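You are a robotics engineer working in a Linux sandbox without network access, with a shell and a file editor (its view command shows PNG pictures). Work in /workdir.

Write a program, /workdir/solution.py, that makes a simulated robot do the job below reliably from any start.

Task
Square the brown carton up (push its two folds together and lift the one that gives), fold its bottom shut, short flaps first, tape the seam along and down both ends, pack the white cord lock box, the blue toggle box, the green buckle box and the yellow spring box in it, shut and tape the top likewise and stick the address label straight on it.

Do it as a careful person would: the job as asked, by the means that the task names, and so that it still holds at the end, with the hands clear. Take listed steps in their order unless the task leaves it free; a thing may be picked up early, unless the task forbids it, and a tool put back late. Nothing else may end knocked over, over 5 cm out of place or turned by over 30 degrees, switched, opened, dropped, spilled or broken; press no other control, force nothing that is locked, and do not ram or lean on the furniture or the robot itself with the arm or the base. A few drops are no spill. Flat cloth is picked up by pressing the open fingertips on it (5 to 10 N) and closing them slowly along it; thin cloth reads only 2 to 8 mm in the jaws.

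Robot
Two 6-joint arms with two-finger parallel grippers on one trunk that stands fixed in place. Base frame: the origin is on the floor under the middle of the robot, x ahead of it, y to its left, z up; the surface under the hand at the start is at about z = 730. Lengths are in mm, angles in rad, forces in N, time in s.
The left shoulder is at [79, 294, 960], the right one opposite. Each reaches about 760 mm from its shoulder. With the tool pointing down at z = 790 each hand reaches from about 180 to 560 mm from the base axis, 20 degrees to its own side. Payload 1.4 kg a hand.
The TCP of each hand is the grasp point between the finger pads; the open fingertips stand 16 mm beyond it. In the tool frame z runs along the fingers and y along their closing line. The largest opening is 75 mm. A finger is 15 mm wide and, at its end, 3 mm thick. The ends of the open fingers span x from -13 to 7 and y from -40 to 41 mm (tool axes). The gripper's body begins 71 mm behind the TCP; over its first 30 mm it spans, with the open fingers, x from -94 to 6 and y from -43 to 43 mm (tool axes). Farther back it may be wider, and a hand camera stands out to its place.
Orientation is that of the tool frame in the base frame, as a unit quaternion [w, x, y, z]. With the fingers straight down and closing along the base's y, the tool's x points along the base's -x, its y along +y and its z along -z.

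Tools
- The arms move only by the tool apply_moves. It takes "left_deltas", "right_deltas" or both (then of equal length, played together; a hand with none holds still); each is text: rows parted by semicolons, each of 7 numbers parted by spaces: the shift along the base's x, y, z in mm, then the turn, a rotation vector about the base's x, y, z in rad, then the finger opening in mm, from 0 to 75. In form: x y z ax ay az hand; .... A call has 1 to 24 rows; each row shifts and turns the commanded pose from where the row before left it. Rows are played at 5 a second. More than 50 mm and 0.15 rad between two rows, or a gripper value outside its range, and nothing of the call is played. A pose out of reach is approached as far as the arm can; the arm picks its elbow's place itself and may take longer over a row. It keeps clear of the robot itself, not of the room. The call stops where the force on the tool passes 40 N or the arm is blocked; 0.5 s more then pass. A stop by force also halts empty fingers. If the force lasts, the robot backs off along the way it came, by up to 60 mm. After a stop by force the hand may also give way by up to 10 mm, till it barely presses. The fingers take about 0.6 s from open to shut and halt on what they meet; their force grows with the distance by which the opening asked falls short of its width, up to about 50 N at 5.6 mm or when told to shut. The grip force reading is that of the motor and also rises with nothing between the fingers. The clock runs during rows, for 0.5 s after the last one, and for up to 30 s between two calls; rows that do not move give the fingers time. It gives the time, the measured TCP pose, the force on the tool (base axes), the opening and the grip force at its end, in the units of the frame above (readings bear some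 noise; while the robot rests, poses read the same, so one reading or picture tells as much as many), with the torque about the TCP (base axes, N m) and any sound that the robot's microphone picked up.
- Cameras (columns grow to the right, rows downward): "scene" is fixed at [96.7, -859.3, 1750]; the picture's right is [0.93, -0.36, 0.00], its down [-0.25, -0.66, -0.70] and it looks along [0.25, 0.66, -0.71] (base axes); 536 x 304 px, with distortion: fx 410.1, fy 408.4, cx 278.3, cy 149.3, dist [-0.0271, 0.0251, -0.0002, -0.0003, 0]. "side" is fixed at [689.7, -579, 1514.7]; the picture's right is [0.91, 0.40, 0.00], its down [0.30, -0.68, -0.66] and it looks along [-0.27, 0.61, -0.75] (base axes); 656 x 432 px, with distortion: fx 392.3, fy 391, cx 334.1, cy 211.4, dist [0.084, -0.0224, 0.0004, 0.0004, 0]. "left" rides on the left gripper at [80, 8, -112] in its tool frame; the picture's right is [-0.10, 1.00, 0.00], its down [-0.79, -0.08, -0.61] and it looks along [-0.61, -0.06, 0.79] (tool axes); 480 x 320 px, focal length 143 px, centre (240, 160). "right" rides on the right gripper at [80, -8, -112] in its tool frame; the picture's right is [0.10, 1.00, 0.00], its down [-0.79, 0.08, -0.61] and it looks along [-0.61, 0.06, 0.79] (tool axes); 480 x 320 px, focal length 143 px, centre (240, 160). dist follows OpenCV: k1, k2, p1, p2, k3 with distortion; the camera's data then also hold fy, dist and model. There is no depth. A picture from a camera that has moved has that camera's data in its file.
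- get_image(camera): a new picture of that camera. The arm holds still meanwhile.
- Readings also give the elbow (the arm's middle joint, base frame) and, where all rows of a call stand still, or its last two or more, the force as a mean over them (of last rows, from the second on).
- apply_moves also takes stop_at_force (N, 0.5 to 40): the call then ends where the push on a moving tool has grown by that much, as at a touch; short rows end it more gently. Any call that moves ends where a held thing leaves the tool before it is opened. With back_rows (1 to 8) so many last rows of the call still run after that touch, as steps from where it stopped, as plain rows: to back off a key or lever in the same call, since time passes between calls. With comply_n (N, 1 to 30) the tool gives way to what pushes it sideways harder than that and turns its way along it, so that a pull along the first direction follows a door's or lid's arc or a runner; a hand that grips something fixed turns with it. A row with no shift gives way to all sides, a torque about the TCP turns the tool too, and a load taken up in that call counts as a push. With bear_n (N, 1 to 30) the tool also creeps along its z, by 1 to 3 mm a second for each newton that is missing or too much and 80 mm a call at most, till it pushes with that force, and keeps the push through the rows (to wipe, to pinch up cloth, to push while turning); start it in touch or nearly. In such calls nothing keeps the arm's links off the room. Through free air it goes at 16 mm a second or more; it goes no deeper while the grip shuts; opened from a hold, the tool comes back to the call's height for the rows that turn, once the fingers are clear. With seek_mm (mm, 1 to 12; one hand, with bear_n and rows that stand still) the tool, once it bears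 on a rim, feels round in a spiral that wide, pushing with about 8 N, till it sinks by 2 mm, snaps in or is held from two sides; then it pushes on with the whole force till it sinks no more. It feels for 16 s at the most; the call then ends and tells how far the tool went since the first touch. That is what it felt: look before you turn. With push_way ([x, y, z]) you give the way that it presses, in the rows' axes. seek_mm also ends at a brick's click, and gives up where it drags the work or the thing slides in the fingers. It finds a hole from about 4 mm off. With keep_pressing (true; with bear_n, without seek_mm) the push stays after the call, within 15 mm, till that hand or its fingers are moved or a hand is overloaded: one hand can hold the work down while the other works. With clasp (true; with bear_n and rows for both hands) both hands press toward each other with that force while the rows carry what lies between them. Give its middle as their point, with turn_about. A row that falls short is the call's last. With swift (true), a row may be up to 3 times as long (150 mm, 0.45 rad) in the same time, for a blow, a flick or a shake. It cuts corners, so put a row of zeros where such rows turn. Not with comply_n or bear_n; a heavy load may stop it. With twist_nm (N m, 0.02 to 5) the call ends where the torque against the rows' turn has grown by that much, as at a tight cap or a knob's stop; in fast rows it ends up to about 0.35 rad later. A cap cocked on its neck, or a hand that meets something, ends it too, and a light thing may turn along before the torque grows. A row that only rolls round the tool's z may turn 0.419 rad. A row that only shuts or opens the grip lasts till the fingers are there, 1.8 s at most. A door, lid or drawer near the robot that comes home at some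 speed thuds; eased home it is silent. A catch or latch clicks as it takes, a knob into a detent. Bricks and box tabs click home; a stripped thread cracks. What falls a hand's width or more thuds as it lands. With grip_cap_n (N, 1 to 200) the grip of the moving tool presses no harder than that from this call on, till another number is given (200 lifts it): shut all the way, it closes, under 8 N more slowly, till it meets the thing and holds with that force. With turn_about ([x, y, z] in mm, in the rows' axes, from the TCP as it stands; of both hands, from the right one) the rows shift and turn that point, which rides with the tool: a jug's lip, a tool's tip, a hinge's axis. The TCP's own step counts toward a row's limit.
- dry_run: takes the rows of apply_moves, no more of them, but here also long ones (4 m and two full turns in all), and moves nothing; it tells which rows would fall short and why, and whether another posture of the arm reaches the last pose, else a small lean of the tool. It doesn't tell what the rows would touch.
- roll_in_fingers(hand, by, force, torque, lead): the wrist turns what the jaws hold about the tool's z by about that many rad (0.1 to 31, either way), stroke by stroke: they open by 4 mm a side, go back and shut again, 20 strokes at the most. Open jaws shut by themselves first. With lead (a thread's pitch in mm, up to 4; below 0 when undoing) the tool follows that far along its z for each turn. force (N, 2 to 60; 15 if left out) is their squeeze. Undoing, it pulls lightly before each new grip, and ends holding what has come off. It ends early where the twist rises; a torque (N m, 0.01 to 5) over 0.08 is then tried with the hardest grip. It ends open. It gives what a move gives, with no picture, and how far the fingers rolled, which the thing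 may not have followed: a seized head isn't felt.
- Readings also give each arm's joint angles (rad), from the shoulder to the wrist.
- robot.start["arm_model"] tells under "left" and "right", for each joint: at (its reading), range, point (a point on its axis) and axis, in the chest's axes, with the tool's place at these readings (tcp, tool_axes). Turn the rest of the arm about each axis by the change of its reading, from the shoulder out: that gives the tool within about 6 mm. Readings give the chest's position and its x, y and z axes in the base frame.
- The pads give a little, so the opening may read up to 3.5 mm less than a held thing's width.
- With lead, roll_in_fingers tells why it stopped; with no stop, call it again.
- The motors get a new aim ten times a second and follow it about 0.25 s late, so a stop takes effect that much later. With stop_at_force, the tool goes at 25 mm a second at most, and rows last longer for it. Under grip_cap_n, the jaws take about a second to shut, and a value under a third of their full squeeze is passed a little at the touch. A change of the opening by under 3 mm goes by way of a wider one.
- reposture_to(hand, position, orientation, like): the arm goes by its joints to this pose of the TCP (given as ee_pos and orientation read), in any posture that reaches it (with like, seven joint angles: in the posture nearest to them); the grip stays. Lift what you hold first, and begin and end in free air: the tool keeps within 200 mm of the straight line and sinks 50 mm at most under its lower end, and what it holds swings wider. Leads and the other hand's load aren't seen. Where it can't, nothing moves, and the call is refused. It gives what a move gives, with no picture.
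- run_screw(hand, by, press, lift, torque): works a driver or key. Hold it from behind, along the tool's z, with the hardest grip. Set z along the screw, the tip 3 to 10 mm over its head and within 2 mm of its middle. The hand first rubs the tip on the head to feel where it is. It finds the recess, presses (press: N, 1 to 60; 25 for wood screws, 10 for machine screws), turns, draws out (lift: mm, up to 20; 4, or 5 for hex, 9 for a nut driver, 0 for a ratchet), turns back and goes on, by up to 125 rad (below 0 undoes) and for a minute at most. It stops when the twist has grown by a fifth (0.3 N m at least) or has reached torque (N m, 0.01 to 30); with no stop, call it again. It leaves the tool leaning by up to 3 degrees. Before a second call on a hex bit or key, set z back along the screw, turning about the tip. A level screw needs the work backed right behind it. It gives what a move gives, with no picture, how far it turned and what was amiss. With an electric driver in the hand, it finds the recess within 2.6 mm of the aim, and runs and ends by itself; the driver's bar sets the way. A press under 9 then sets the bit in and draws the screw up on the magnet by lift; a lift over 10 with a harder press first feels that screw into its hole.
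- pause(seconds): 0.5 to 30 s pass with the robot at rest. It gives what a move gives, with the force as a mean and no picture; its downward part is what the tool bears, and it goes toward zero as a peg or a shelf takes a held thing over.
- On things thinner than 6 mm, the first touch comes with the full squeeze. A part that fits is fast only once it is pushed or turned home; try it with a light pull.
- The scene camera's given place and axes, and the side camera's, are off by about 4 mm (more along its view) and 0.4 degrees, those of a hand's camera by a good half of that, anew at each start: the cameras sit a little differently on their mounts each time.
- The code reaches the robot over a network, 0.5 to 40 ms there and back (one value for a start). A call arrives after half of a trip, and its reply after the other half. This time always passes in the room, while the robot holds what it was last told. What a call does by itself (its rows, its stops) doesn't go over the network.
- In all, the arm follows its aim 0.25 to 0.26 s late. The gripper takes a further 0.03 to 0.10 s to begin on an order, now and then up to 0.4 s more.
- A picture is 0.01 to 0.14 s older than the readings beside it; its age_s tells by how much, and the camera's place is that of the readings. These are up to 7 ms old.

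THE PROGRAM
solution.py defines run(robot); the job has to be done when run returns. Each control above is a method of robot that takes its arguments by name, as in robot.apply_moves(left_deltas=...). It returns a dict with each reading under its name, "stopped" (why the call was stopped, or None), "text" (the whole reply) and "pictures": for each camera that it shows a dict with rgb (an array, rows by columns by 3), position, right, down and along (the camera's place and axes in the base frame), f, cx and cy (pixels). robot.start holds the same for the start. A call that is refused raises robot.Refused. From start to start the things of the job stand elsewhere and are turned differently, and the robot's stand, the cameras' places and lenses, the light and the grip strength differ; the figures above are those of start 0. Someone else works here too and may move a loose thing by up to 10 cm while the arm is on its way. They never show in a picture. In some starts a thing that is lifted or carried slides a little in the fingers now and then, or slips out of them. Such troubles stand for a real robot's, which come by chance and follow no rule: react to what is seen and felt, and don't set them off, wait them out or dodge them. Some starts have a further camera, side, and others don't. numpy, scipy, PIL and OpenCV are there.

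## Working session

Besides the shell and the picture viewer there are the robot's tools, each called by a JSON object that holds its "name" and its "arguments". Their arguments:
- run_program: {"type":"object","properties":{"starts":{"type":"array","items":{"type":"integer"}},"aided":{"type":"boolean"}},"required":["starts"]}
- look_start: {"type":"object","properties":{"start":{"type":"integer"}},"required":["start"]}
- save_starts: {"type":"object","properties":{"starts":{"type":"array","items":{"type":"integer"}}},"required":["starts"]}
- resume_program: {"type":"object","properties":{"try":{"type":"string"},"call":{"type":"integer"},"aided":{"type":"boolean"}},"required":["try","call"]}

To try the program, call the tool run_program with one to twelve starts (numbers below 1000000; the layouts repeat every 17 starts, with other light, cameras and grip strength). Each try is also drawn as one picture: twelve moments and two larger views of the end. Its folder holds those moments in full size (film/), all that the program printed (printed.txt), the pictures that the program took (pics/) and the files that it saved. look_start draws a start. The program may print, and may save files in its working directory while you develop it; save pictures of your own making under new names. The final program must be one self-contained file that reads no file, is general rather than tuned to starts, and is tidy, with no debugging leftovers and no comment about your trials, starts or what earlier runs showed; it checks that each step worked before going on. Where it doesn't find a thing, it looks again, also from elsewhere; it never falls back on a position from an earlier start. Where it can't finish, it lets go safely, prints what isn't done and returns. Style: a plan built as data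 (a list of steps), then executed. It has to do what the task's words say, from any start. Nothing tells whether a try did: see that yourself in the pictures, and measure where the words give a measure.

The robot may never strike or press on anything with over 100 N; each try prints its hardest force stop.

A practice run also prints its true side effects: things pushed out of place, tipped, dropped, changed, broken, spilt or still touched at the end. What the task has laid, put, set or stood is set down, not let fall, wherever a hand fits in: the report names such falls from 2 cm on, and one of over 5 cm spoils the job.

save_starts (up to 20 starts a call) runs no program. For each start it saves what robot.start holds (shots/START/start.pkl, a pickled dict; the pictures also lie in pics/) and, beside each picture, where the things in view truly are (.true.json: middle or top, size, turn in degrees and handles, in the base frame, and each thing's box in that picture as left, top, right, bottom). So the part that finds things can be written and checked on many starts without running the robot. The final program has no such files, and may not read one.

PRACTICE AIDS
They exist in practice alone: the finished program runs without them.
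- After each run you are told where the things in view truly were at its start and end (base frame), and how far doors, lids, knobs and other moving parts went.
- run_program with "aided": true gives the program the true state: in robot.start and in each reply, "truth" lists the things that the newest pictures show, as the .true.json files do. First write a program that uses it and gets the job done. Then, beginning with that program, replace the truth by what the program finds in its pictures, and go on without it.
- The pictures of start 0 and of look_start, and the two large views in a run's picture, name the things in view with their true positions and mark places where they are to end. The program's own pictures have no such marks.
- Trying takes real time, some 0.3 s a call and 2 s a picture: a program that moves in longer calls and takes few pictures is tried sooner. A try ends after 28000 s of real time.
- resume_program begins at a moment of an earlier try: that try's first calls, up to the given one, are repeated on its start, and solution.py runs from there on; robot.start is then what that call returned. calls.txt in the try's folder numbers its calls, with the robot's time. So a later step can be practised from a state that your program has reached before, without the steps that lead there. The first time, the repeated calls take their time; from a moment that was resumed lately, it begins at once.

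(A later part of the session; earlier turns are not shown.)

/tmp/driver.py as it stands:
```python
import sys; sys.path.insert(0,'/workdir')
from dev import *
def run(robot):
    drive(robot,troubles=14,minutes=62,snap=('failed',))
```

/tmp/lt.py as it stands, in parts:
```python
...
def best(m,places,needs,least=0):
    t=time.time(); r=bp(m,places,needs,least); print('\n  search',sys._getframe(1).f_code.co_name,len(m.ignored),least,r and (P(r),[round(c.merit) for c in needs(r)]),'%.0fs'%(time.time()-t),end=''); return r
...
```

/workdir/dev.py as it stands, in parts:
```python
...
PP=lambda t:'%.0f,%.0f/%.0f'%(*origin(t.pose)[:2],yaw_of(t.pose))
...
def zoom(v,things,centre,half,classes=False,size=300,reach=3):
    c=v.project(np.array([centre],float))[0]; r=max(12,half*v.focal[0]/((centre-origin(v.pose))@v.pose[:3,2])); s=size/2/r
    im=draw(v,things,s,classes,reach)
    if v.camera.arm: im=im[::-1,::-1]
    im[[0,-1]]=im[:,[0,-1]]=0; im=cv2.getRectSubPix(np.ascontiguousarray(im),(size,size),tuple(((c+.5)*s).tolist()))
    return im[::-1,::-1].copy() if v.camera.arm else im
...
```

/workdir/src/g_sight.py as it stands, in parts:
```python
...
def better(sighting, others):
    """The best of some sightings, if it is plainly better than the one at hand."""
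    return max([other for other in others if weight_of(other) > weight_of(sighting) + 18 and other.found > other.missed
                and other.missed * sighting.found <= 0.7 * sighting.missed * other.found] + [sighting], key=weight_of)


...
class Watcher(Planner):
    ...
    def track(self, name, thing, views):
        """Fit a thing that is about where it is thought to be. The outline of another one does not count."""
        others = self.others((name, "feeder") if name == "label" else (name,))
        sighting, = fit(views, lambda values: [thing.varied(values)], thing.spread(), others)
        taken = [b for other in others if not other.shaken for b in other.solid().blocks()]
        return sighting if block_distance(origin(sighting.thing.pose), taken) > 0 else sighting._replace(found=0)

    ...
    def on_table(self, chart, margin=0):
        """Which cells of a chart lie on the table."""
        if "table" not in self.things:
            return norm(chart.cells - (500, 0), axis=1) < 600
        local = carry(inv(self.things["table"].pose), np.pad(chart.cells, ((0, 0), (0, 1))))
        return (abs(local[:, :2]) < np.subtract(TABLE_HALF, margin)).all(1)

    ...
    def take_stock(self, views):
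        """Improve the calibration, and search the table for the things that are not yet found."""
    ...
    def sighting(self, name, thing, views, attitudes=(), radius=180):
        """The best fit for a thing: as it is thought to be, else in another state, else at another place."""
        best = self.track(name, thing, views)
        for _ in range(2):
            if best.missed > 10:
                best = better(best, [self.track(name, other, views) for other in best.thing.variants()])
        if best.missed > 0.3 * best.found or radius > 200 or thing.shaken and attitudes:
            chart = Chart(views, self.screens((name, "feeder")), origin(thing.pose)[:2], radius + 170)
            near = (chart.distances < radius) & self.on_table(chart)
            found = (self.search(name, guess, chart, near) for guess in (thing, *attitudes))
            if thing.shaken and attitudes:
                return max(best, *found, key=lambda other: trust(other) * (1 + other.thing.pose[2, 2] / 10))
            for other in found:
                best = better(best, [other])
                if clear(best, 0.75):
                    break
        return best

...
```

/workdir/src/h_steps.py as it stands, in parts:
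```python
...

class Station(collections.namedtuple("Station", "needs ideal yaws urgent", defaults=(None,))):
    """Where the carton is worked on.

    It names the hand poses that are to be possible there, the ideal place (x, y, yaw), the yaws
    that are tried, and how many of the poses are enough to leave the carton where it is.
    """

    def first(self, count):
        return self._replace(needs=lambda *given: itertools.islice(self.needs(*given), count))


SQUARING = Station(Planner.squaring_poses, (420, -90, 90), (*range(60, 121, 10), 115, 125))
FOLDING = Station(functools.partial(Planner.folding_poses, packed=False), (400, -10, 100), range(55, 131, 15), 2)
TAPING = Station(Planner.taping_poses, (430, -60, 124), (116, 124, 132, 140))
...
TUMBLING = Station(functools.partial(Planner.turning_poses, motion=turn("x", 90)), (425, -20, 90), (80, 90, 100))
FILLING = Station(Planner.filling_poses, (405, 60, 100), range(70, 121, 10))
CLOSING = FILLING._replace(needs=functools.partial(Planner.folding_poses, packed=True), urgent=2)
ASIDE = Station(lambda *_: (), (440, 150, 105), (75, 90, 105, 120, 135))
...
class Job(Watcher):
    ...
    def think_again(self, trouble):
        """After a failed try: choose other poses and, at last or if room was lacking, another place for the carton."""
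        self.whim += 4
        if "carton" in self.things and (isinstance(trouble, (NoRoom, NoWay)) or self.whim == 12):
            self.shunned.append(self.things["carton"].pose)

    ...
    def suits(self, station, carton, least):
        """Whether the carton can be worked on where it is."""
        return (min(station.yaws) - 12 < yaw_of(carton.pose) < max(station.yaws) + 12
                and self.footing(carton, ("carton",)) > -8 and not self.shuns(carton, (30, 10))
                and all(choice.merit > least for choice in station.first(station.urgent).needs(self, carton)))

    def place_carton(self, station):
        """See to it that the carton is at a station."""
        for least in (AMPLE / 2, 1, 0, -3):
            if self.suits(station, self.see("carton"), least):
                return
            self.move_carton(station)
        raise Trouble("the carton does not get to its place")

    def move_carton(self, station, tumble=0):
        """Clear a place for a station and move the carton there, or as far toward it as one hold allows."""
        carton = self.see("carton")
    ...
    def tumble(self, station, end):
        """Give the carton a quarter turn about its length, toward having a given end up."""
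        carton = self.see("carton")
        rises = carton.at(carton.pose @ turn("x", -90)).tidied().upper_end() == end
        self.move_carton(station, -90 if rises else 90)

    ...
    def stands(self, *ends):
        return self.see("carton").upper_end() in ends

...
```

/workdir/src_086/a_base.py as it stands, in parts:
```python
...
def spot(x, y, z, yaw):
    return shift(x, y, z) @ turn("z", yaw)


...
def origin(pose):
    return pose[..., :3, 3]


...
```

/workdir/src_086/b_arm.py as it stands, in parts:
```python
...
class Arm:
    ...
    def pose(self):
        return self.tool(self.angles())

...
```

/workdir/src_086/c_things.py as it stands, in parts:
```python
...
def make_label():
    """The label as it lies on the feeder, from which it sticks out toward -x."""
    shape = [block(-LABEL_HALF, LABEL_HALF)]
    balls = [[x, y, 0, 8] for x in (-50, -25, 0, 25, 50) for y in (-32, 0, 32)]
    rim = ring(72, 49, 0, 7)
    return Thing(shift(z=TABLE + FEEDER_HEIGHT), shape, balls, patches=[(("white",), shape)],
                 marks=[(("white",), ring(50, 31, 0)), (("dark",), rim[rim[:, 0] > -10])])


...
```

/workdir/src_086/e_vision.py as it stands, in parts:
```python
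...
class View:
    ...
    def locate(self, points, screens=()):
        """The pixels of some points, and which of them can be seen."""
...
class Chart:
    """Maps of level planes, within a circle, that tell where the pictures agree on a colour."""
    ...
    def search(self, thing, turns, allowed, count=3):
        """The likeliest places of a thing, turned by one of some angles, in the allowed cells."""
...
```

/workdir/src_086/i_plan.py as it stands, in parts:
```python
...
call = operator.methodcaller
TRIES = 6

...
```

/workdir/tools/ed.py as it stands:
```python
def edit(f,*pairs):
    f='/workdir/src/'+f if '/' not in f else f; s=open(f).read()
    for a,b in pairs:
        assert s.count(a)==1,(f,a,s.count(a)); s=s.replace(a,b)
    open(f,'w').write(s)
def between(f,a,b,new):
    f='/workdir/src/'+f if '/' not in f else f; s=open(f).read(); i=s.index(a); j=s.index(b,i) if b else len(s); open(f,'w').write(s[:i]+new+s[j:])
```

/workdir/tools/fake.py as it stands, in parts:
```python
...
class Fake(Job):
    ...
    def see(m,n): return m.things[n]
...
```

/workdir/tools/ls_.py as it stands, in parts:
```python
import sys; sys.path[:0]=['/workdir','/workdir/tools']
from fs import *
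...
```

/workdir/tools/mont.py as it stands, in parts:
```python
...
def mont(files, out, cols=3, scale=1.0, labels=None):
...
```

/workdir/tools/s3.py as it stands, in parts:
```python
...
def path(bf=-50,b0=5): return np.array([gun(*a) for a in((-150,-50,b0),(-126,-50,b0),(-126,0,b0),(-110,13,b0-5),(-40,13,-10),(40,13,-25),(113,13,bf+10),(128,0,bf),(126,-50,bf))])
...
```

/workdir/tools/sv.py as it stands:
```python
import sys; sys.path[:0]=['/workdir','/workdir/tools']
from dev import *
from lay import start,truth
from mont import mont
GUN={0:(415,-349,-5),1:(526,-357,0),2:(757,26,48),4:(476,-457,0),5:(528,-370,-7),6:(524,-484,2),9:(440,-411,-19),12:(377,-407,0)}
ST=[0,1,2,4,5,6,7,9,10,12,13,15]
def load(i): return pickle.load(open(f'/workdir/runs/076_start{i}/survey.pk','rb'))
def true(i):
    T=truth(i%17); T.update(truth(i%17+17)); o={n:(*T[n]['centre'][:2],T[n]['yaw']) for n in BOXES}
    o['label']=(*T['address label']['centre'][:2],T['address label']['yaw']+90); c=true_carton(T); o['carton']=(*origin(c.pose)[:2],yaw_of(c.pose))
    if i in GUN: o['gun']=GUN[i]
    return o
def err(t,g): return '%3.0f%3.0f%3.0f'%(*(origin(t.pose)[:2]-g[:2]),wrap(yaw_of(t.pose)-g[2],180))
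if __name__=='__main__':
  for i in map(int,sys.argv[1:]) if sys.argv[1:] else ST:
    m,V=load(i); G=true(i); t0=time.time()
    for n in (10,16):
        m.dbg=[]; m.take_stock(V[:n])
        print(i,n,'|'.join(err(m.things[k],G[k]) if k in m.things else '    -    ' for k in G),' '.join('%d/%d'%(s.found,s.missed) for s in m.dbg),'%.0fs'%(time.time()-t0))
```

View /workdir/v/m.png

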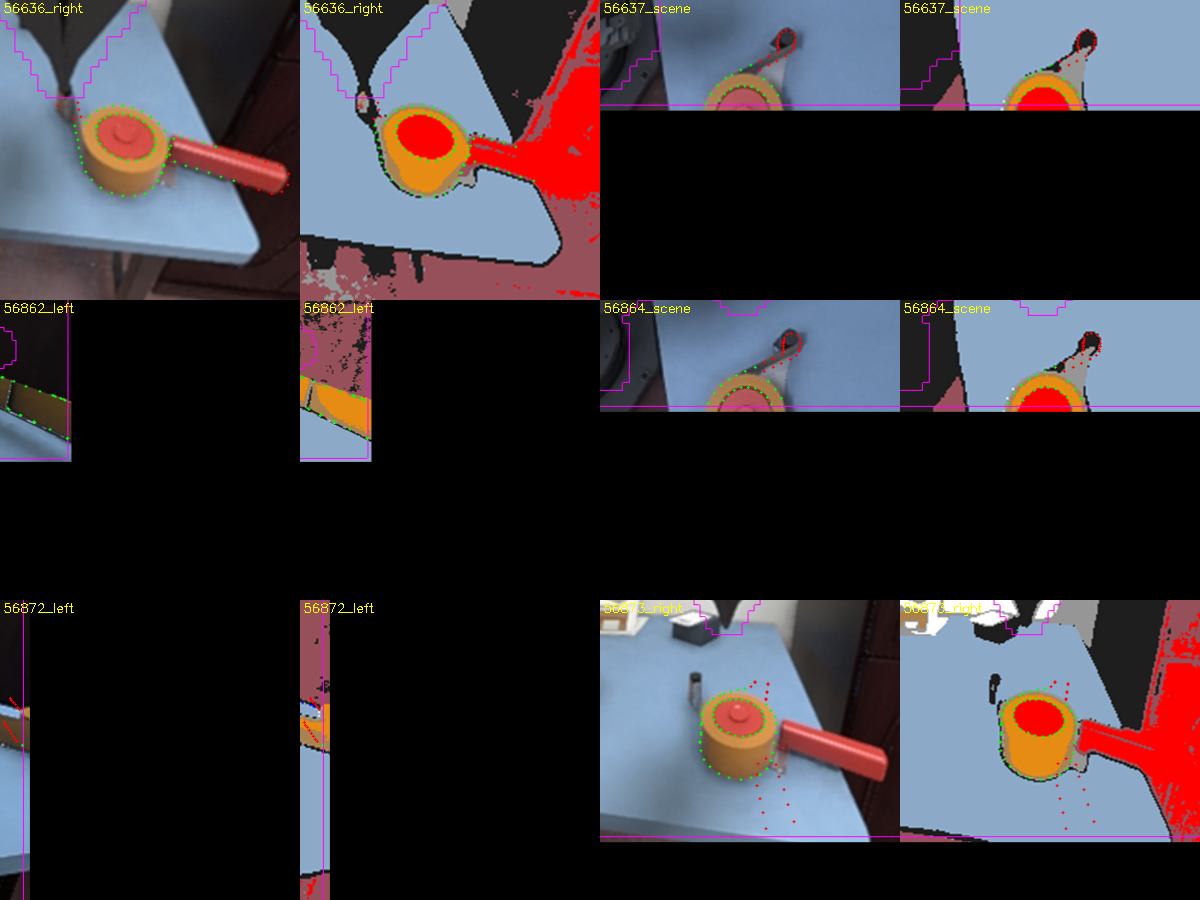

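```bash
cd /workdir && cat > /tmp/e.py <<'EOF'
import sys; sys.path.insert(0,'/workdir/tools')
from ed import edit
edit('g_sight.py',
('''                best = better(best, [other])
                if clear''','''                best = better(best, [other] * (name != "gun" or other.found > 1.2 * best.found))
                if clear'''))
EOF
python /tmp/e.py; tools/lh 85 36 70 150 | cut -c1-150; echo; tools/lh 85 53 70 125 | cut -c1-150; grep -n "TABLE_HALF =" src/*.py; cut -c1-900 /tmp/fake2.txt; grep -n "opening" runs/086_start50/log.txt runs/086_start56/log.txt | cut -d: -f3-
```

```text
#70 opening L[0 0 -3][-3 4 6] R[3 4 2][6 -6 0]
#71 opening L[0 0 -2][-4 6 6] R[0 5 2][6 -5 -1]
#72 opening L[-1 0 -3][-8 11 4] R[1 4 2][6 -7 -1]
#73 opening L[-3 -6 -3][-8 9 1] R[2 1 0][6 -9 0]
#74 opening L[-5 -13 -2][-8 10 -1] R[6 -2 0][7 -10 0]
#75 opening L[-4 -14 -1][-8 10 -1] R[9 -1 3][6 -10 0]
#76 opening L[-6 -13 -2][-7 6 0] R[10 2 7][7 -9 0]
#77 opening L[-5 -13 -2][-4 4 4] R[20 8 22][8 -8 2]
#78 opening L[-5 -12 -2][-3 2 4] R[26 -1 25][5 -6 2]
#79 opening L[-5 -10 -2][-2 0 5] R[36 -10 36][6 -7 3]
#88 sc 136/0 lrs 472,106/129 sk-88 lies err [1 2 0] 0.3 sk-88
#88 TROUBLE open the flat carton: not yet as it should be
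#98 sc 232/10 lrs 471,106/129 sk-88 lies err [-1 1 0] 0.1 sk-88
#98 drag carton 480,90/125 [30, 30]
#105 cc 143/0 lrs 469,105/128 sk-88 lies err [-2 1 0] -0.1 sk-88
#113 sc 140/1 lrs 481,89/124 sk-88 lies err [-2 1 0] -0.2 sk-88
#119 cc 136/0 lrs 483,89/125 sk-88 lies err [-1 1 0] 0.2 sk-88
#124 opening L[0 -1 -2][-3 3 5] R[4 4 2][5 -6 1]
#125 opening L[-1 -1 -2][-5 6 7] R[0 3 0][6 -8 0]
#126 opening L[-1 -1 -3][-8 10 5] R[2 4 1][6 -9 -1]
#127 opening L[-2 -5 -2][-7 10 2] R[3 2 0][7 -10 -1]
#128 opening L[-3 -13 -1][-8 10 -1] R[7 -2 4][6 -10 1]
#129 opening L[-3 -14 -1][-8 10 -2] R[8 -2 3][7 -10 -1]
#130 opening L[-6 -14 -2][-8 9 2] R[12 2 10][6 -10 0]
#131 opening L[-6 -13 -2][-6 4 7] R[21 10 25][8 -7 2]
#132 opening L[-6 -11 -2][-3 2 6] R[25 -1 25][6 -6 2]
#133 opening L[-6 -11 -2][-2 1 4] R[37 -11 35][6 -7 3]
#142 sc 137/0 lrs 480,84/128 sk-88 lies err [0 2 0] 0.2 sk-88
#142 TROUBLE open the flat carton: not yet as it should be

#73 opening L[0 -2 -1][-2 4 5] R[2 2 1][5 -5 -1]
#74 opening L[-1 -2 -1][-3 6 5] R[0 1 -4][5 -9 -1]
#75 opening L[-1 -2 -1][-7 10 4] R[1 2 0][6 -9 -1]
#76 opening L[-1 -4 -1][-8 11 2] R[2 0 -1][6 -8 0]
#77 opening L[-1 -11 0][-8 10 -1] R[5 -4 1][8 -10 0]
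#78 opening L[-1 -12 0][-8 10 -2] R[7 -4 0][7 -10 0]
 !! 79 stopped in row 4 (right hand): the arm was blocked (hand on something outside)
 !! 79 stop left trail 41mm 10deg F[-4 4 5] push [9 -13 -6]
 !! 79 stop right trail 85mm 15deg F[-1 0 0] push [-6 9 0]
#79 TROUBLE open the flat carton: the arm stopped (stopped in row 4 (right hand): the arm was blocked (hand on something outside)
#91 sc 260/5 lrs 475,106/127 sk-88 lies err [-3 2 0] -0.1 sk-88
#91 drag carton 480,90/125 [30, 30]
#98 cc 184/4 lrs 476,106/127 sk-88 lies err [-2 2 0] -0.1 sk-88
#106 sc 192/1 lrs 484,88/125 sk-88 [-1 -3 1 1] lies err [-2 2 0] 0.1 sk-88
#112 cc 139/5 lrs 483,87/125 sk-88 [-1 -3 1 1] lies err [-3 0 0] 0.4 sk-88
#116 opening L[-2 -1 -1][-4 5 8] R[2 3 1][6 -4 -1]
#117 opening L[-2 0 -1][-6 8 8] R[0 2 -4][6 -8 -1]
#118 opening L[-3 -1 -1][-7 10 7] R[0 3 -3][7 -8 0]
#119 opening L[-3 -4 -1][-8 12 3] R[1 1 -2][6 -10 0]
#120 opening L[0 -11 2][-8 11 0] R[6 -5 -1][7 -10 0]
#121 opening L[0 -12 2][-8 10 -1] R[7 -6 0][7 -11 0]
#122 opening L[-2 -12 0][-6 8 2] R[10 -2 4][8 -10 1]
#123 opening L[-2 -11 0][-4 5 4] R[20 3 18][7 -9 2]
#124 opening L[-2 -10 0][-2 2 4] R[27 -4 24][6 -7 2]
#125 opening L[-2 -8 -1][-2 1 4] R[37 -15 36][5 -7 3]
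LAYOUT 2: [0] drag-car>472,67/119 (merit 3) >454,114/100stand the carton bottom up: not yet as it should be
 >417,187/100 {3: 57s} >454,149/100 [5] drag-gun>638,-28/47lay the tape gun ready: no place for the gun
 >440,240/105lay the tape gun ready: no place for the gun
FAILED 7
 cpu 81 sim 254
#68 141s opening L[ 1. -1. -0.][1. 6. 7.] R[-1. -3. -0.][-2. -9.  0.]
#69 143s opening L[ 1. -1. -0.][-1. 11.  8.] R[ 0. -3.  0.][ -0. -12.  -0.]
#70 144s opening L[ 1. -1. -1.][ 2. 15.  8.] R[ 2. -2.  1.][  0. -17.  -0.]
#71 146s opening L[ 2. -0. -1.][ 0. 21.  7.] R[ 4. -3.  1.][ -1. -21.  -0.]
#72 147s opening L[ 2.  1. -1.][-0. 23.  7.] R[ 8. -1.  3.][ -2. -26.   3.]
#73 148s opening L[ 2.  1. -1.][-0. 23.  7.] R[14.  2.  7.][ -2. -26.   5.]
#74 150s opening L[ 2.  1. -0.][ 0. 16.  8.] R[18.  5. 11.][ -1. -20.   6.]
#75 152s opening L[2. 1. 0.][ 1. 10.  8.] R[16.  7. 10.][ -0. -10.   3.]
#76 154s opening L[ 1.  1. -0.][-1.  6.  7.] R[13.  7.  7.][-1. -6.  2.]
#77 156s opening L[1. 0. 0.][-1.  4.  7.] R[9. 3. 7.][-1. -4.  2.]
#78 158s opening L[ 0.  0. -0.][-0.  3.  8.] R[8. 1. 8.][-0. -3.  3.]
#68 140s opening L[-3.  2. -0.][-5.  8. 10.] R[ 1. -1. -1.][ 4. -6.  1.]
#69 142s opening L[-3.  3. -1.][-5. 10. 10.] R[ 1. -1. -2.][  5. -10.  -0.]
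#70 143s opening L[-3.  2. -1.][-8. 15. 10.] R[3. 0. 2.][  9. -15.   0.]
#71 144s opening L[-4.  3. -1.][-9. 18.  8.] R[3. 1. 1.][ 10. -16.  -0.]
#72 146s opening L[-4.  2. -1.][-9. 19.  5.] R[4. 1. 2.][  9. -18.   0.]
#73 147s opening L[-4.  2. -1.][-9. 18.  6.] R[1. 1. 3.][  8. -17.   3.]
#74 148s opening L[-4.  2. -1.][-9. 16.  8.] R[-1.  6. 12.][  7. -16.   6.]
#75 150s opening L[-3.  2. -1.][-5.  9.  8.] R[-0.  5.  7.][ 4. -8.  3.]
#76 152s opening L[-2.  2. -1.][-4.  7. 11.] R[2. 4. 6.][ 3. -5.  2.]
#77 154s opening L[-2.  2. -0.][-5.  5. 12.] R[5. 2. 7.][ 2. -4.  2.]
#78 156s opening L[-1.  1.  0.][-3.  4. 11.] R[4. 1. 8.][ 2. -2.  1.]
```

View /workdir/runs/085_start36/film.png

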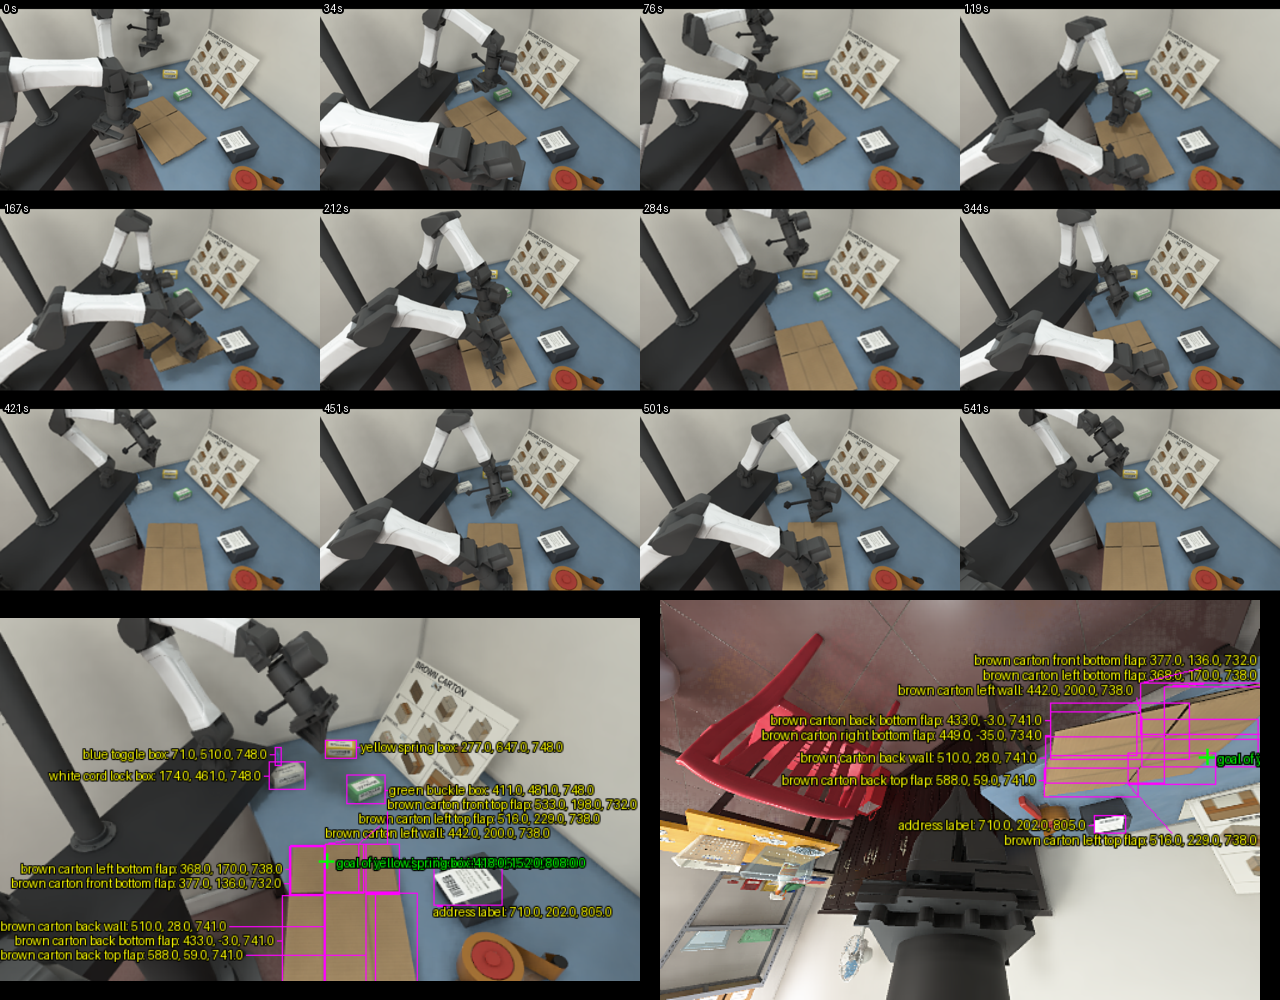

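```bash
cd /workdir && export OMP_NUM_THREADS=1; (T=200 tools/all.sh 14 > /tmp/o3 2>&1 &) ; cat > /tmp/a.py <<'EOF'
import sys; sys.path[:0]=['/workdir','/workdir/tools']
from sv import *
m,V=load(15); G=true(15); V=V[:16]; m.take_stock(V); print(G['label'])
t=make_label(); t=t.at(spot(*G['label'][:2],t.pose[2,3],G['label'][2]))
w=m.track('label',t,V); print('true',w[1:],PP(w.thing),[(k,*m.track('label',t,[v])[1:3]) for k,v in enumerate(V)])
chart=Chart(V)
for p in chart.search(make_label(),range(-90,90,10),m.on_table(chart)): w=m.track('label',p,V); print(PP(p),w[1:],PP(w.thing))
ims=[]
for v in V:
    if v.locate(origin(t.pose)[None])[1][0]:
        v.scr=[]; ims+=[zoom(v,[t],origin(t.pose),150,c,200) for c in (0,1)]
mont(ims[:18],'/workdir/v/m.png',6,1.0,['']*18)
EOF
python /tmp/a.py; sed -n '/^class Chart/,$p' src/e_vision.py
```

```text
(303.0, -485.0, -58.0)
true (190, 9, np.float64(0.7839246859110252)) 305,-487/-58 [(0, 0, 0), (1, 42, 0), (2, 36, 0), (3, 3, 0), (4, 16, 1), (5, 3, 0), (6, 0, 2), (7, 0, 0), (8, 30, 4), (9, 36, 0), (10, 0, 0), (11, 0, 0), (12, 9, 0), (13, 9, 0), (14, 10, 0), (15, 0, 0)]
116,-360/-90 (0, 0, np.float64(59.36328831862332)) 116,-360/-90
272,-882/80 (16, 18, np.float64(40.06410514259331)) 263,-881/82
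284,-798/80 (20, 53, np.float64(4.039876949237308)) 286,-712/83
class Chart:
    """Maps of level planes, within a circle, that tell where the pictures agree on a colour."""

    def __init__(self, views, screens=(), middle=(0, 0), radius=np.inf):
        self.views, self.screens, self.planes = views, screens, {}
        self.cells = MAP_CORNER + CELL * np.transpose(combinations(*map(range, MAP_SIZE)))
        self.distances = norm(self.cells - middle, axis=1)
        self.mapped = np.flatnonzero(self.distances < radius)

    def agreement(self, colours, z):
        if z not in self.planes:
            votes = np.zeros((len(PALETTE), len(self.cells)), np.int8)
            for view in self.views:
                pixels, seen = view.locate(np.insert(self.cells[self.mapped], 2, z, 1), self.screens)
                column, row = pixels[seen].T.round().astype(int)
                votes[view.colours[row, column], self.mapped[seen]] += 1
            self.planes[z] = votes
        votes = self.planes[z]
        total = votes.sum(0, np.float32)
        return (2 * votes[np.isin(list(PALETTE), colours)].sum(0, np.float32) - total) / (total + 0.5)

    def search(self, thing, turns, allowed, count=3):
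        """The likeliest places of a thing, turned by one of some angles, in the allowed cells."""
        middle, agreement = origin(thing.pose) * vec(1, 1, 0), functools.lru_cache(None)(self.agreement)
        cells = np.transpose(np.unravel_index(np.flatnonzero(allowed), MAP_SIZE))
        scores = np.zeros((len(turns), len(cells)), np.float32)
        for colours, points in thing.marks():
            offsets = (carry(turn("z", np.array(turns)), points - middle)[..., :2] / CELL).round().astype(int)
            for k, height in enumerate(points[:, 2] - TABLE):
                plane = agreement(colours, TABLE + round(height / 19) * 19)
                scores += plane.take(cells @ (MAP_SIZE[1], 1) + (offsets[:, k] @ (MAP_SIZE[1], 1))[:, None],
                                     mode="wrap") / len(points)
        places = MAP_CORNER + CELL * cells
        for _ in range(count):
            k, cell = np.unravel_index(scores.argmax(), scores.shape)
            yield thing.at(spot(*places[cell], 0, turns[k]) @ moved(thing.pose, -middle))
            scores[np.ix_(abs(wrap(np.subtract(turns, turns[k]))) < 25, norm(places - places[cell], axis=1) < 40)] = -9
```

View /workdir/v/m.png

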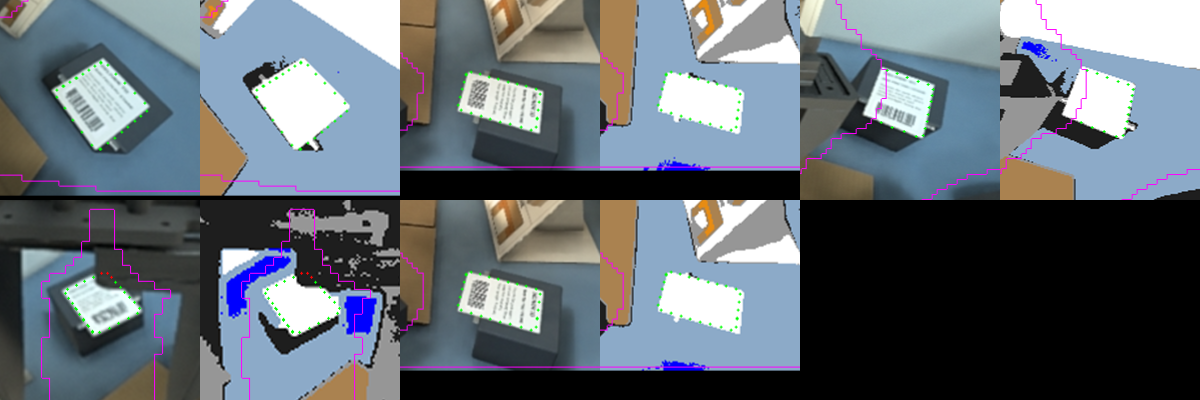

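```bash
cd /workdir && export OMP_NUM_THREADS=1; cat > /tmp/e.py <<'EOF'
import sys; sys.path.insert(0,'/workdir/tools')
from ed import edit
edit('c_things.py',('''(("dark",), rim[rim[:, 0] > -10])''','''(("dark", "table"), rim[rim[:, 0] > -10])'''))
EOF
python /tmp/e.py; cat > /tmp/a.py <<'EOF'
import sys; sys.path[:0]=['/workdir','/workdir/tools']
from sv import *
for i in map(int,sys.argv[1:]):
    m,V=load(i); G=true(i); t0=time.time()
    for k in (*SMALL_THINGS,'feeder'): m.things.pop(k,None)
    m.take_stock(V[:10])
    print(i,'|'.join(err(m.things[k],G[k]) if k in m.things else '    -    ' for k in G),'%.0fs'%(time.time()-t0))
EOF
python /tmp/a.py 0 1 2 4 5 6 >/tmp/o1 2>&1 & python /tmp/a.py 7 9 10 12 13 15 > /tmp/o2 2>&1; wait; cat /tmp/o1 /tmp/o2 /tmp/o3; cat /tmp/fake14.txt | cut -c1-900
```

```text
0   5  3 -0|  6  5  0|  6  3  0|  7  4  1|  8 -2  0|  6 -0 -0|  9 -2 -0 8s
1   7  4 -0|  6  6 -0|  4  5  0|  5  2 -0|  8 -3  0|  5  1  0|  9 -2  0 8s
2  -6  0  1| -6 -0 -0| -5  1  1| -6  2  0| -0  2 -1| -4  0  0|  2  2  0 7s
4   3  1  0|  3 -0  1|  5  0  0|  4 -0  0|  9 -3  0|  6 -1  0|  9 -5  1 7s
5   8 -2 -0|  8 -1 -0|  9 -3 -1|  9 -1  0| 11 -6 -0|  8 -4 -0|  8 -5 -1 7s
6   5 -2 -0|  5 -1 -0|  5 -3 -1|  7 -3 -1|  5 -5  0|  4 -3 -0|  5 -6 -0 6s
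7  -3  1 -0| -4  2  0| -3  1 -0| -3  2 -0| -4 -4 -0| -5  1 -0 7s
9  -9  1  1|-10  2 -0| -7  2  1|-10  3  0| -2 -2 -0| -7 -1  0| -4 -4  1 6s
10   7 -2  0|  6 -0  1|  9 -1  0|  9  1  0|  9 -6  0|  8 -5  0 7s
12  -6  5  1| -8  4  1| -3  5  0| -8  6 -0| -0 -1  0| -4  2  1| -0 -1  1 7s
13  -6  0  0| -5  3  1| -5  4  0| -8  3  2|  1 -3 -0| -4 -2  0 8s
15   1  1  0|  1  3 -0|  1  1 -1|  0  2  1|  3 -2  0|  2 -0  0 7s
LAYOUT 14: [0] drag-car>427,-89/89 >460,-10/85 {3: 20s} [5]
```

```bash
cd /workdir && pkill -f fake.py; sed -n 1,60p tools/fake.py | cut -c1-220
```

```text
"""dry test of the job's logic with an ideal robot and ideal sight: fake.py layouts..."""
import sys; sys.path[:0]=['/workdir','/workdir/tools']
import dev; from dev import *
from lay import start,truth
from sv import true,load,ST
def send(m,commands,**o):
    for h,rows in commands.items():
        a=m.arms[h]; a.command=rows[-1][0]; a.reading=a.settings(a.aim)[0]; g=rows[-1].gap
        m.reply[h+'_finger_gap']=g or getattr(m,'width',30)*(not m.reply[h+'_finger_gap']<15)
    m.sounds=["rip"]*2; m.rows=getattr(m,'rows',0)+len(rows)+2.5
GUNS={3:(480,-380,0),8:(420,-380,0),11:(470,-340,0),14:(570,-340,0),16:(470,-370,0),15:(150,-560,-45)}
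def layout(i):
    f='/tmp/lay%d.pk'%i
    if not os.path.exists(f):
        if i in ST: m,V=load(i); m.take_stock(V[:10]); m.take_stock(V)
        else:
            class R: start=start(i)
            m=Watcher(R); V=m.first_look(); m.take_stock(V)
        G=true(i); G.setdefault('gun',GUNS.get(i))
        for n,t in SMALL_THINGS.items():
            if n not in m.things: print('guess',i,n); g=G[n]; m.record(n,t.at(spot(g[0],g[1],t.pose[2,3],g[2] if n in('gun','label') else wrap(g[2],180))))
        pickle.dump({n:t.pose for n,t in m.things.items()},open(f,'wb'))
    return pickle.load(open(f,'rb'))
P=lambda t:'%d,%d/%d'%(*origin(t.pose)[:2],yaw_of(t.pose))
class Fake(Job):
    send=send; track=lambda *a:Sighting(None,0,0,9); anchor=wait=peek=see_held=has_moved=views_of=lambda *a:0; tape_shows=lambda m:True
    def see(m,n): return m.things[n]
    confirm=see
    def survey(m):
        K={**SMALL_THINGS,'carton':make_flat_carton(),'table':make_table(),'stand':make_stand()}
        for n,p in m.lay.items():
            if n in K: m.record(n,K[n].at(p))
    def put(m,h,pose):
        t=m.arms[h].held
        if pose is not t.rest: print(' %s>%s'%(t.name[:3],P(t.at(pose))),end='')
        super().put(h,pose)
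    def pick(m,n,c): m.width=HANDLING[n].sizes[abs(c.poses[1][:3,1]@m.things[n].pose[:3,:3]).argmax()]; super().pick(n,c)
    def drag(m,n,way,c): print(' drag-%s>%s'%(n[:3],P(way[-1])),end=''); super().drag(n,way,c)
    def clasp(m,n,way,c): print(' >%s'%P(way[-1]),end=''); super().clasp(n,way,c)
    def reach(m,*c):
        if min(x.merit for x in c)<3: print(' (merit %.0f)'%min(x.merit for x in c),end='')
        super().reach(*c)
def make(i):
    class R: start=start(i); Refused=ZeroDivisionError
    m=Fake(R); m.lay=layout(i); return m
if __name__=="__main__":
    S.TRIES=2
    for a in sys.argv[1:]:
        i,k0=(list(map(int,a.split(":")))+[0])[:2]
        m=make(i); t0=time.time(); print('LAYOUT',i,end=':')
        if k0: r=m.robot; m=pickle.load(open("/tmp/f%d_%d.pk"%(i,k0),"rb")); m.robot=r
        for k in range(k0,len(PLAN)):
            t1=time.time(); print('' if k%5 else ' [%d]'%k,end=''); r=m.robot; m.robot=None; m.views={}; pickle.dump(m,open('/tmp/f%d_%d.pk'%(i,k),'wb')); m.robot=r
            if not perform(m,PLAN[k]): print('FAILED',k); break
            if time.time()-t1>10: print(' {%d: %.0fs}'%(k,time.time()-t1),end='')
        print(' cpu %.0f sim %.0f'%(time.time()-t0,getattr(m,'rows',0)/5),flush=True)
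```

```bash
cd /workdir && export OMP_NUM_THREADS=1; sed -i 's/anchor=wait=peek=see_held=has_moved=views_of=/anchor=wait=peek=see_held=has_moved=views_of=is_still_there=/' tools/fake.py; cat > /tmp/e.py <<'EOF'
import sys; sys.path.insert(0,'/workdir/tools')
from ed import edit
edit('i_plan.py',('TRIES = 6','TRIES = 8'))
edit('h_steps.py',
('''        self.whim += 4
''','''        self.whim = self.whim % 16 + 4
'''),
('''"needs ideal yaws urgent", defaults=(None,))):''','''"needs ideal yaws urgent upper", defaults=(None, None))):'''),
('''    It names the hand poses that are to be possible there, the ideal place (x, y, yaw), the yaws
    that are tried, and how many of the poses are enough to leave the carton where it is.
''','''    It names the hand poses that are to be possible there, the ideal place (x, y, yaw), the yaws that
    are tried, how many of the poses are enough to leave the carton where it is, and the end that is up.
'''),
('''range(55, 131, 15), 2)''','''range(55, 131, 15), 2, "bottom")'''),
('''range(70, 121, 10))
CLOSING''','''range(70, 121, 10), upper="top")
CLOSING'''),
('''        for least in (AMPLE / 2, 1, 0, -3):
            if self.suits(station, self.see("carton"), least):
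                return
            self.move_carton(station)
''','''        for least in (AMPLE / 2, 1, 0, -3):
            if station.upper and not self.packed and not self.stands(station.upper):
                self.tumble(station, station.upper)
            elif self.suits(station, self.see("carton"), least):
                return
            else:
                self.move_carton(station)
'''))
EOF
python /tmp/e.py; T=100 tools/all.sh 9 3; sed -i 's/minutes=62/minutes=58/;s/troubles=14/troubles=20/' /tmp/driver.py; cp /tmp/driver.py solution.py; rm -rf src_087; cp -r src src_087
```

```text
LAYOUT 9: [0] drag-car>420,-135/80 >400,-55/85 [5] gun>390,-390/75 >430,-60/124 >460,0/45 >439,-44/-44 [10] >425,-19/89 >425,-20/90 >375,15/100 blu>320,330/25 [15] [20] >430,-59/124 >459,-44/52 >470,-45/-52 >430,60/80 [25] gun>436,-411/-18 cpu 32 sim 1041
LAYOUT 3: [0] drag-car>420,-135/90 >400,35/100 [5] gun>390,-390/75 >430,-59/123 >460,0/45 >440,-45/-44 [10] >425,-19/89 >425,-20/90 >375,15/100 [15] yel>380,375/0 [20] >430,-59/124 >459,-44/52 >440,-45/-38 >430,59/69 [25] gun>405,-441/-9 cpu 35 sim 1044
```

{"name": "run_program", "arguments": {"starts": [62,63,64,68,69,73,74,75,76,78,82,83], "aided": true}}

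```text
start 62: the program ran to its end; ended at 1771 s after 1026 calls; force stops 0; side effects: none; picture: runs/087_start62/film.png
truly, at the start (base frame, mm): brown carton middle [392.0, 102.0, 732.0], turned -62.0 degrees; white cord lock box middle [595.0, 243.0, 748.0], turned -92.0 degrees; brown carton inside top [357.0, 84.0, 808.0], turned -62.0 degrees; blue toggle box middle [619.0, 440.0, 748.0], turned -49.0 degrees; green buckle box middle [408.0, 334.0, 748.0], turned -169.0 degrees; yellow spring box middle [446.0, 452.0, 748.0], turned -135.0 degrees; address label middle [623.0, -159.0, 805.0], turned -111.0 degrees; brown carton front bottom flap middle [318.0, 63.0, 732.0], turned to 0.0 degrees (shut 90.0, open 0.0); brown carton left bottom flap middle [305.0, 96.0, 738.0], turned to 0.0 degrees (shut 90.0, open 0.0); brown carton back bottom flap middle [388.0, -70.0, 741.0], turned to 0.0 degrees (shut 90.0, open 0.0); brown carton right bottom flap middle [408.0, -99.0, 734.0], turned to -0.0 degrees (shut 90.0, open 0.0); brown carton left wall middle [375.0, 133.0, 738.0], turned to 2.0 degrees (shut 90.0, open 0.0); brown carton back wall middle [462.0, -30.0, 741.0], turned to 178.0 degrees (shut 90.0, open 0.0); brown carton right wall middle [479.0, -61.0, 734.0], turned to 2.0 degrees (shut 90.0, open 0.0); brown carton left top flap middle [446.0, 171.0, 738.0], turned to 0.0 degrees (shut 90.0, open 0.0); brown carton front top flap middle [466.0, 142.0, 732.0], turned to 0.0 degrees (shut 90.0, open 0.0)
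truly, at the end (base frame, mm): brown carton middle [497.0, 29.0, 777.0], turned -115.0 degrees; white cord lock box middle [448.0, 107.0, 755.0], turned 154.0 degrees; brown carton inside top [428.0, 62.0, 738.0], turned -115.0 degrees; blue toggle box middle [422.0, 46.0, 753.0], turned 154.0 degrees; green buckle box middle [462.0, 113.0, 791.0], turned -27.0 degrees; address label middle [393.0, 79.0, 825.0], turned -23.0 degrees; brown carton left top flap middle [459.0, 127.0, 819.0], turned to 90.0 degrees (shut 90.0, open 0.0); brown carton back top flap middle [391.0, 75.0, 823.0], turned to 90.3 degrees (shut 90.0, open 0.0); brown carton back wall middle [356.0, 91.0, 777.0], turned to 91.5 degrees (shut 90.0, open 0.0); brown carton left wall middle [474.0, 162.0, 777.0], turned to 88.5 degrees (shut 90.0, open 0.0); brown carton right wall middle [379.0, -41.0, 777.0], turned to 88.5 degrees (shut 90.0, open 0.0); brown carton left bottom flap middle [459.0, 127.0, 735.0], turned to 89.7 degrees (shut 90.0, open 0.0); brown carton front top flap middle [462.0, 46.0, 823.0], turned to 90.1 degrees (shut 90.0, open 0.0); brown carton back bottom flap middle [391.0, 75.0, 732.0], turned to 90.0 degrees (shut 90.0, open 0.0); brown carton right top flap middle [394.0, -7.0, 813.0], turned to 99.4 degrees (shut 90.0, open 0.0); red tape gun middle [561.0, -354.0, 759.0], turned 0.0 degrees
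truly, parts that move: brown carton front bottom flap turns from 90 (shut) to 0 (open) degrees: 0 at the start, 0 to 90.6 on the way, 90 at the end; brown carton left bottom flap turns from 90 (shut) to 0 (open) degrees: 0 at the start, 0 to 163.9 on the way, 89.7 at the end; brown carton back bottom flap turns from 90 (shut) to 0 (open) degrees: 0 at the start, 0 to 90.8 on the way, 90 at the end; brown carton right bottom flap turns from 90 (shut) to 0 (open) degrees: -0 at the start, -0 to 163.1 on the way, 89.7 at the end; brown carton left wall turns from 90 (shut) to 0 (open) degrees: 2 at the start, 2 to 135 on the way, 88.5 at the end; brown carton back wall turns from 90 (shut) to 0 (open) degrees: 178 at the start, 45 to 178 on the way, 91.5 at the end; brown carton right wall turns from 90 (shut) to 0 (open) degrees: 2 at the start, 2 to 135 on the way, 88.5 at the end; brown carton left top flap turns from 90 (shut) to 0 (open) degrees: 0 at the start, 0 to 97.3 on the way, 90 at the end
END step 28 done #1026 sim 1771 real 3139 cpu 170 pics 330

start 63: the program ran to its end; ended at 1821 s after 1000 calls; force stops 0; side effects: none; picture: runs/087_start63/film.png
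truly, at the start (base frame, mm): brown carton middle [313.0, 15.0, 732.0], turned -78.0 degrees; white cord lock box middle [428.0, 255.0, 748.0], turned 20.0 degrees; brown carton inside top [274.0, 6.0, 808.0], turned -78.0 degrees; blue toggle box middle [240.0, 374.0, 748.0], turned -153.0 degrees; green buckle box middle [542.0, 69.0, 748.0], turned -104.0 degrees; yellow spring box middle [406.0, 441.0, 748.0], turned -133.0 degrees; address label middle [543.0, -307.0, 805.0], turned -90.0 degrees; brown carton front bottom flap middle [231.0, -3.0, 732.0], turned to 0.0 degrees (shut 90.0, open 0.0); brown carton back bottom flap middle [261.0, -149.0, 741.0], turned to 0.0 degrees (shut 90.0, open 0.0); brown carton back wall middle [343.0, -132.0, 741.0], turned to 178.0 degrees (shut 90.0, open 0.0); brown carton left bottom flap middle [227.0, 33.0, 738.0], turned to 0.0 degrees (shut 90.0, open 0.0); brown carton left wall middle [305.0, 49.0, 738.0], turned to 2.0 degrees (shut 90.0, open 0.0); brown carton front top flap middle [395.0, 32.0, 732.0], turned to 0.0 degrees (shut 90.0, open 0.0); brown carton back top flap middle [425.0, -115.0, 741.0], turned to 0.0 degrees (shut 90.0, open 0.0); brown carton left top flap middle [384.0, 65.0, 738.0], turned to 0.0 degrees (shut 90.0, open 0.0); red tape gun middle [377.0, -407.0, 759.0], turned 0.0 degrees
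truly, at the end (base frame, mm): brown carton middle [491.0, 112.0, 777.0], turned -45.0 degrees; brown carton inside top [436.0, 58.0, 738.0], turned -45.0 degrees; blue toggle box middle [458.0, 57.0, 753.0], turned 43.0 degrees; green buckle box middle [397.0, 99.0, 791.0], turned 42.0 degrees; yellow spring box middle [443.0, 62.0, 788.0], turned 42.0 degrees; address label middle [413.0, 36.0, 825.0], turned -139.0 degrees; red tape gun middle [375.0, -449.0, 759.0], turned 20.0 degrees; brown carton left top flap middle [386.0, 109.0, 819.0], turned to 89.9 degrees (shut 90.0, open 0.0); brown carton left wall middle [359.0, 136.0, 777.0], turned to 88.5 degrees (shut 90.0, open 0.0); brown carton front top flap middle [464.0, 85.0, 823.0], turned to 90.1 degrees (shut 90.0, open 0.0); brown carton left bottom flap middle [386.0, 109.0, 735.0], turned to 89.7 degrees (shut 90.0, open 0.0); brown carton back top flap middle [411.0, 28.0, 823.0], turned to 90.2 degrees (shut 90.0, open 0.0); label feeder middle [569.0, -307.0, 767.0], turned -90.0 degrees; brown carton front bottom flap middle [464.0, 85.0, 732.0], turned to 90.0 degrees (shut 90.0, open 0.0); brown carton back wall middle [384.0, 1.0, 777.0], turned to 91.5 degrees (shut 90.0, open 0.0); brown carton back bottom flap middle [411.0, 28.0, 732.0], turned to 90.0 degrees (shut 90.0, open 0.0)
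truly, parts that move: brown carton front bottom flap turns from 90 (shut) to 0 (open) degrees: 0 at the start, 0 to 90.6 on the way, 90 at the end; brown carton back bottom flap turns from 90 (shut) to 0 (open) degrees: 0 at the start, 0 to 90.6 on the way, 90 at the end; brown carton back wall turns from 90 (shut) to 0 (open) degrees: 178 at the start, 45 to 178 on the way, 91.5 at the end; brown carton left bottom flap turns from 90 (shut) to 0 (open) degrees: 0 at the start, 0 to 163.3 on the way, 89.7 at the end; brown carton left wall turns from 90 (shut) to 0 (open) degrees: 2 at the start, 2 to 135 on the way, 88.5 at the end; brown carton front top flap turns from 90 (shut) to 0 (open) degrees: 0 at the start, -0.3 to 90.3 on the way, 90.1 at the end; brown carton back top flap turns from 90 (shut) to 0 (open) degrees: 0 at the start, -0.8 to 90.5 on the way, 90.2 at the end; brown carton left top flap turns from 90 (shut) to 0 (open) degrees: 0 at the start, 0 to 97.1 on the way, 89.9 at the end
END step 28 done #1000 sim 1820 real 3253 cpu 243 pics 301

start 64: the program ran to its end; ended at 1860 s after 991 calls; force stops 0; side effects: none; picture: runs/087_start64/film.png
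truly, at the start (base frame, mm): white cord lock box middle [285.0, 203.0, 748.0], turned 167.0 degrees; brown carton inside top [321.0, -12.0, 808.0], turned -108.0 degrees; blue toggle box middle [428.0, 277.0, 748.0], turned -100.0 degrees; green buckle box middle [444.0, 391.0, 748.0], turned 150.0 degrees; yellow spring box middle [243.0, 337.0, 748.0], turned -137.0 degrees; address label middle [617.0, -326.0, 805.0], turned -111.0 degrees; brown carton front bottom flap middle [279.0, 1.0, 732.0], turned to 0.0 degrees (shut 90.0, open 0.0); brown carton back bottom flap middle [233.0, -142.0, 741.0], turned to 0.0 degrees (shut 90.0, open 0.0); brown carton left bottom flap middle [293.0, 33.0, 738.0], turned to 0.0 degrees (shut 90.0, open 0.0); brown carton back wall middle [313.0, -167.0, 741.0], turned to 178.0 degrees (shut 90.0, open 0.0); brown carton left wall middle [370.0, 9.0, 738.0], turned to 2.0 degrees (shut 90.0, open 0.0); brown carton right bottom flap middle [226.0, -176.0, 734.0], turned to -0.0 degrees (shut 90.0, open 0.0); brown carton right wall middle [302.0, -201.0, 734.0], turned to 2.0 degrees (shut 90.0, open 0.0); brown carton front top flap middle [439.0, -50.0, 732.0], turned to 0.0 degrees (shut 90.0, open 0.0); brown carton left top flap middle [446.0, -15.0, 738.0], turned to 0.0 degrees (shut 90.0, open 0.0); brown carton back top flap middle [393.0, -193.0, 741.0], turned to 0.0 degrees (shut 90.0, open 0.0)
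truly, at the end (base frame, mm): brown carton middle [533.0, 13.0, 777.0], turned -43.0 degrees; white cord lock box middle [450.0, -2.0, 755.0], turned 43.0 degrees; brown carton inside top [481.0, -43.0, 738.0], turned -43.0 degrees; blue toggle box middle [495.0, -43.0, 751.0], turned 45.0 degrees; yellow spring box middle [491.0, -40.0, 787.0], turned 46.0 degrees; address label middle [617.0, -326.0, 805.0], turned -111.0 degrees; brown carton left wall middle [400.0, 32.0, 777.0], turned to 88.6 degrees (shut 90.0, open 0.0); brown carton left top flap middle [429.0, 7.0, 819.0], turned to 90.0 degrees (shut 90.0, open 0.0); red tape gun middle [303.0, -476.0, 759.0], turned 55.0 degrees; brown carton left bottom flap middle [429.0, 7.0, 735.0], turned to 89.7 degrees (shut 90.0, open 0.0); brown carton front top flap middle [507.0, -15.0, 823.0], turned to 90.3 degrees (shut 90.0, open 0.0); brown carton front bottom flap middle [507.0, -15.0, 732.0], turned to 90.0 degrees (shut 90.0, open 0.0); brown carton back top flap middle [457.0, -74.0, 823.0], turned to 90.0 degrees (shut 90.0, open 0.0); brown carton back bottom flap middle [457.0, -74.0, 732.0], turned to 90.0 degrees (shut 90.0, open 0.0); brown carton back wall middle [431.0, -102.0, 777.0], turned to 91.4 degrees (shut 90.0, open 0.0); brown carton right top flap middle [536.0, -96.0, 813.0], turned to 99.7 degrees (shut 90.0, open 0.0)
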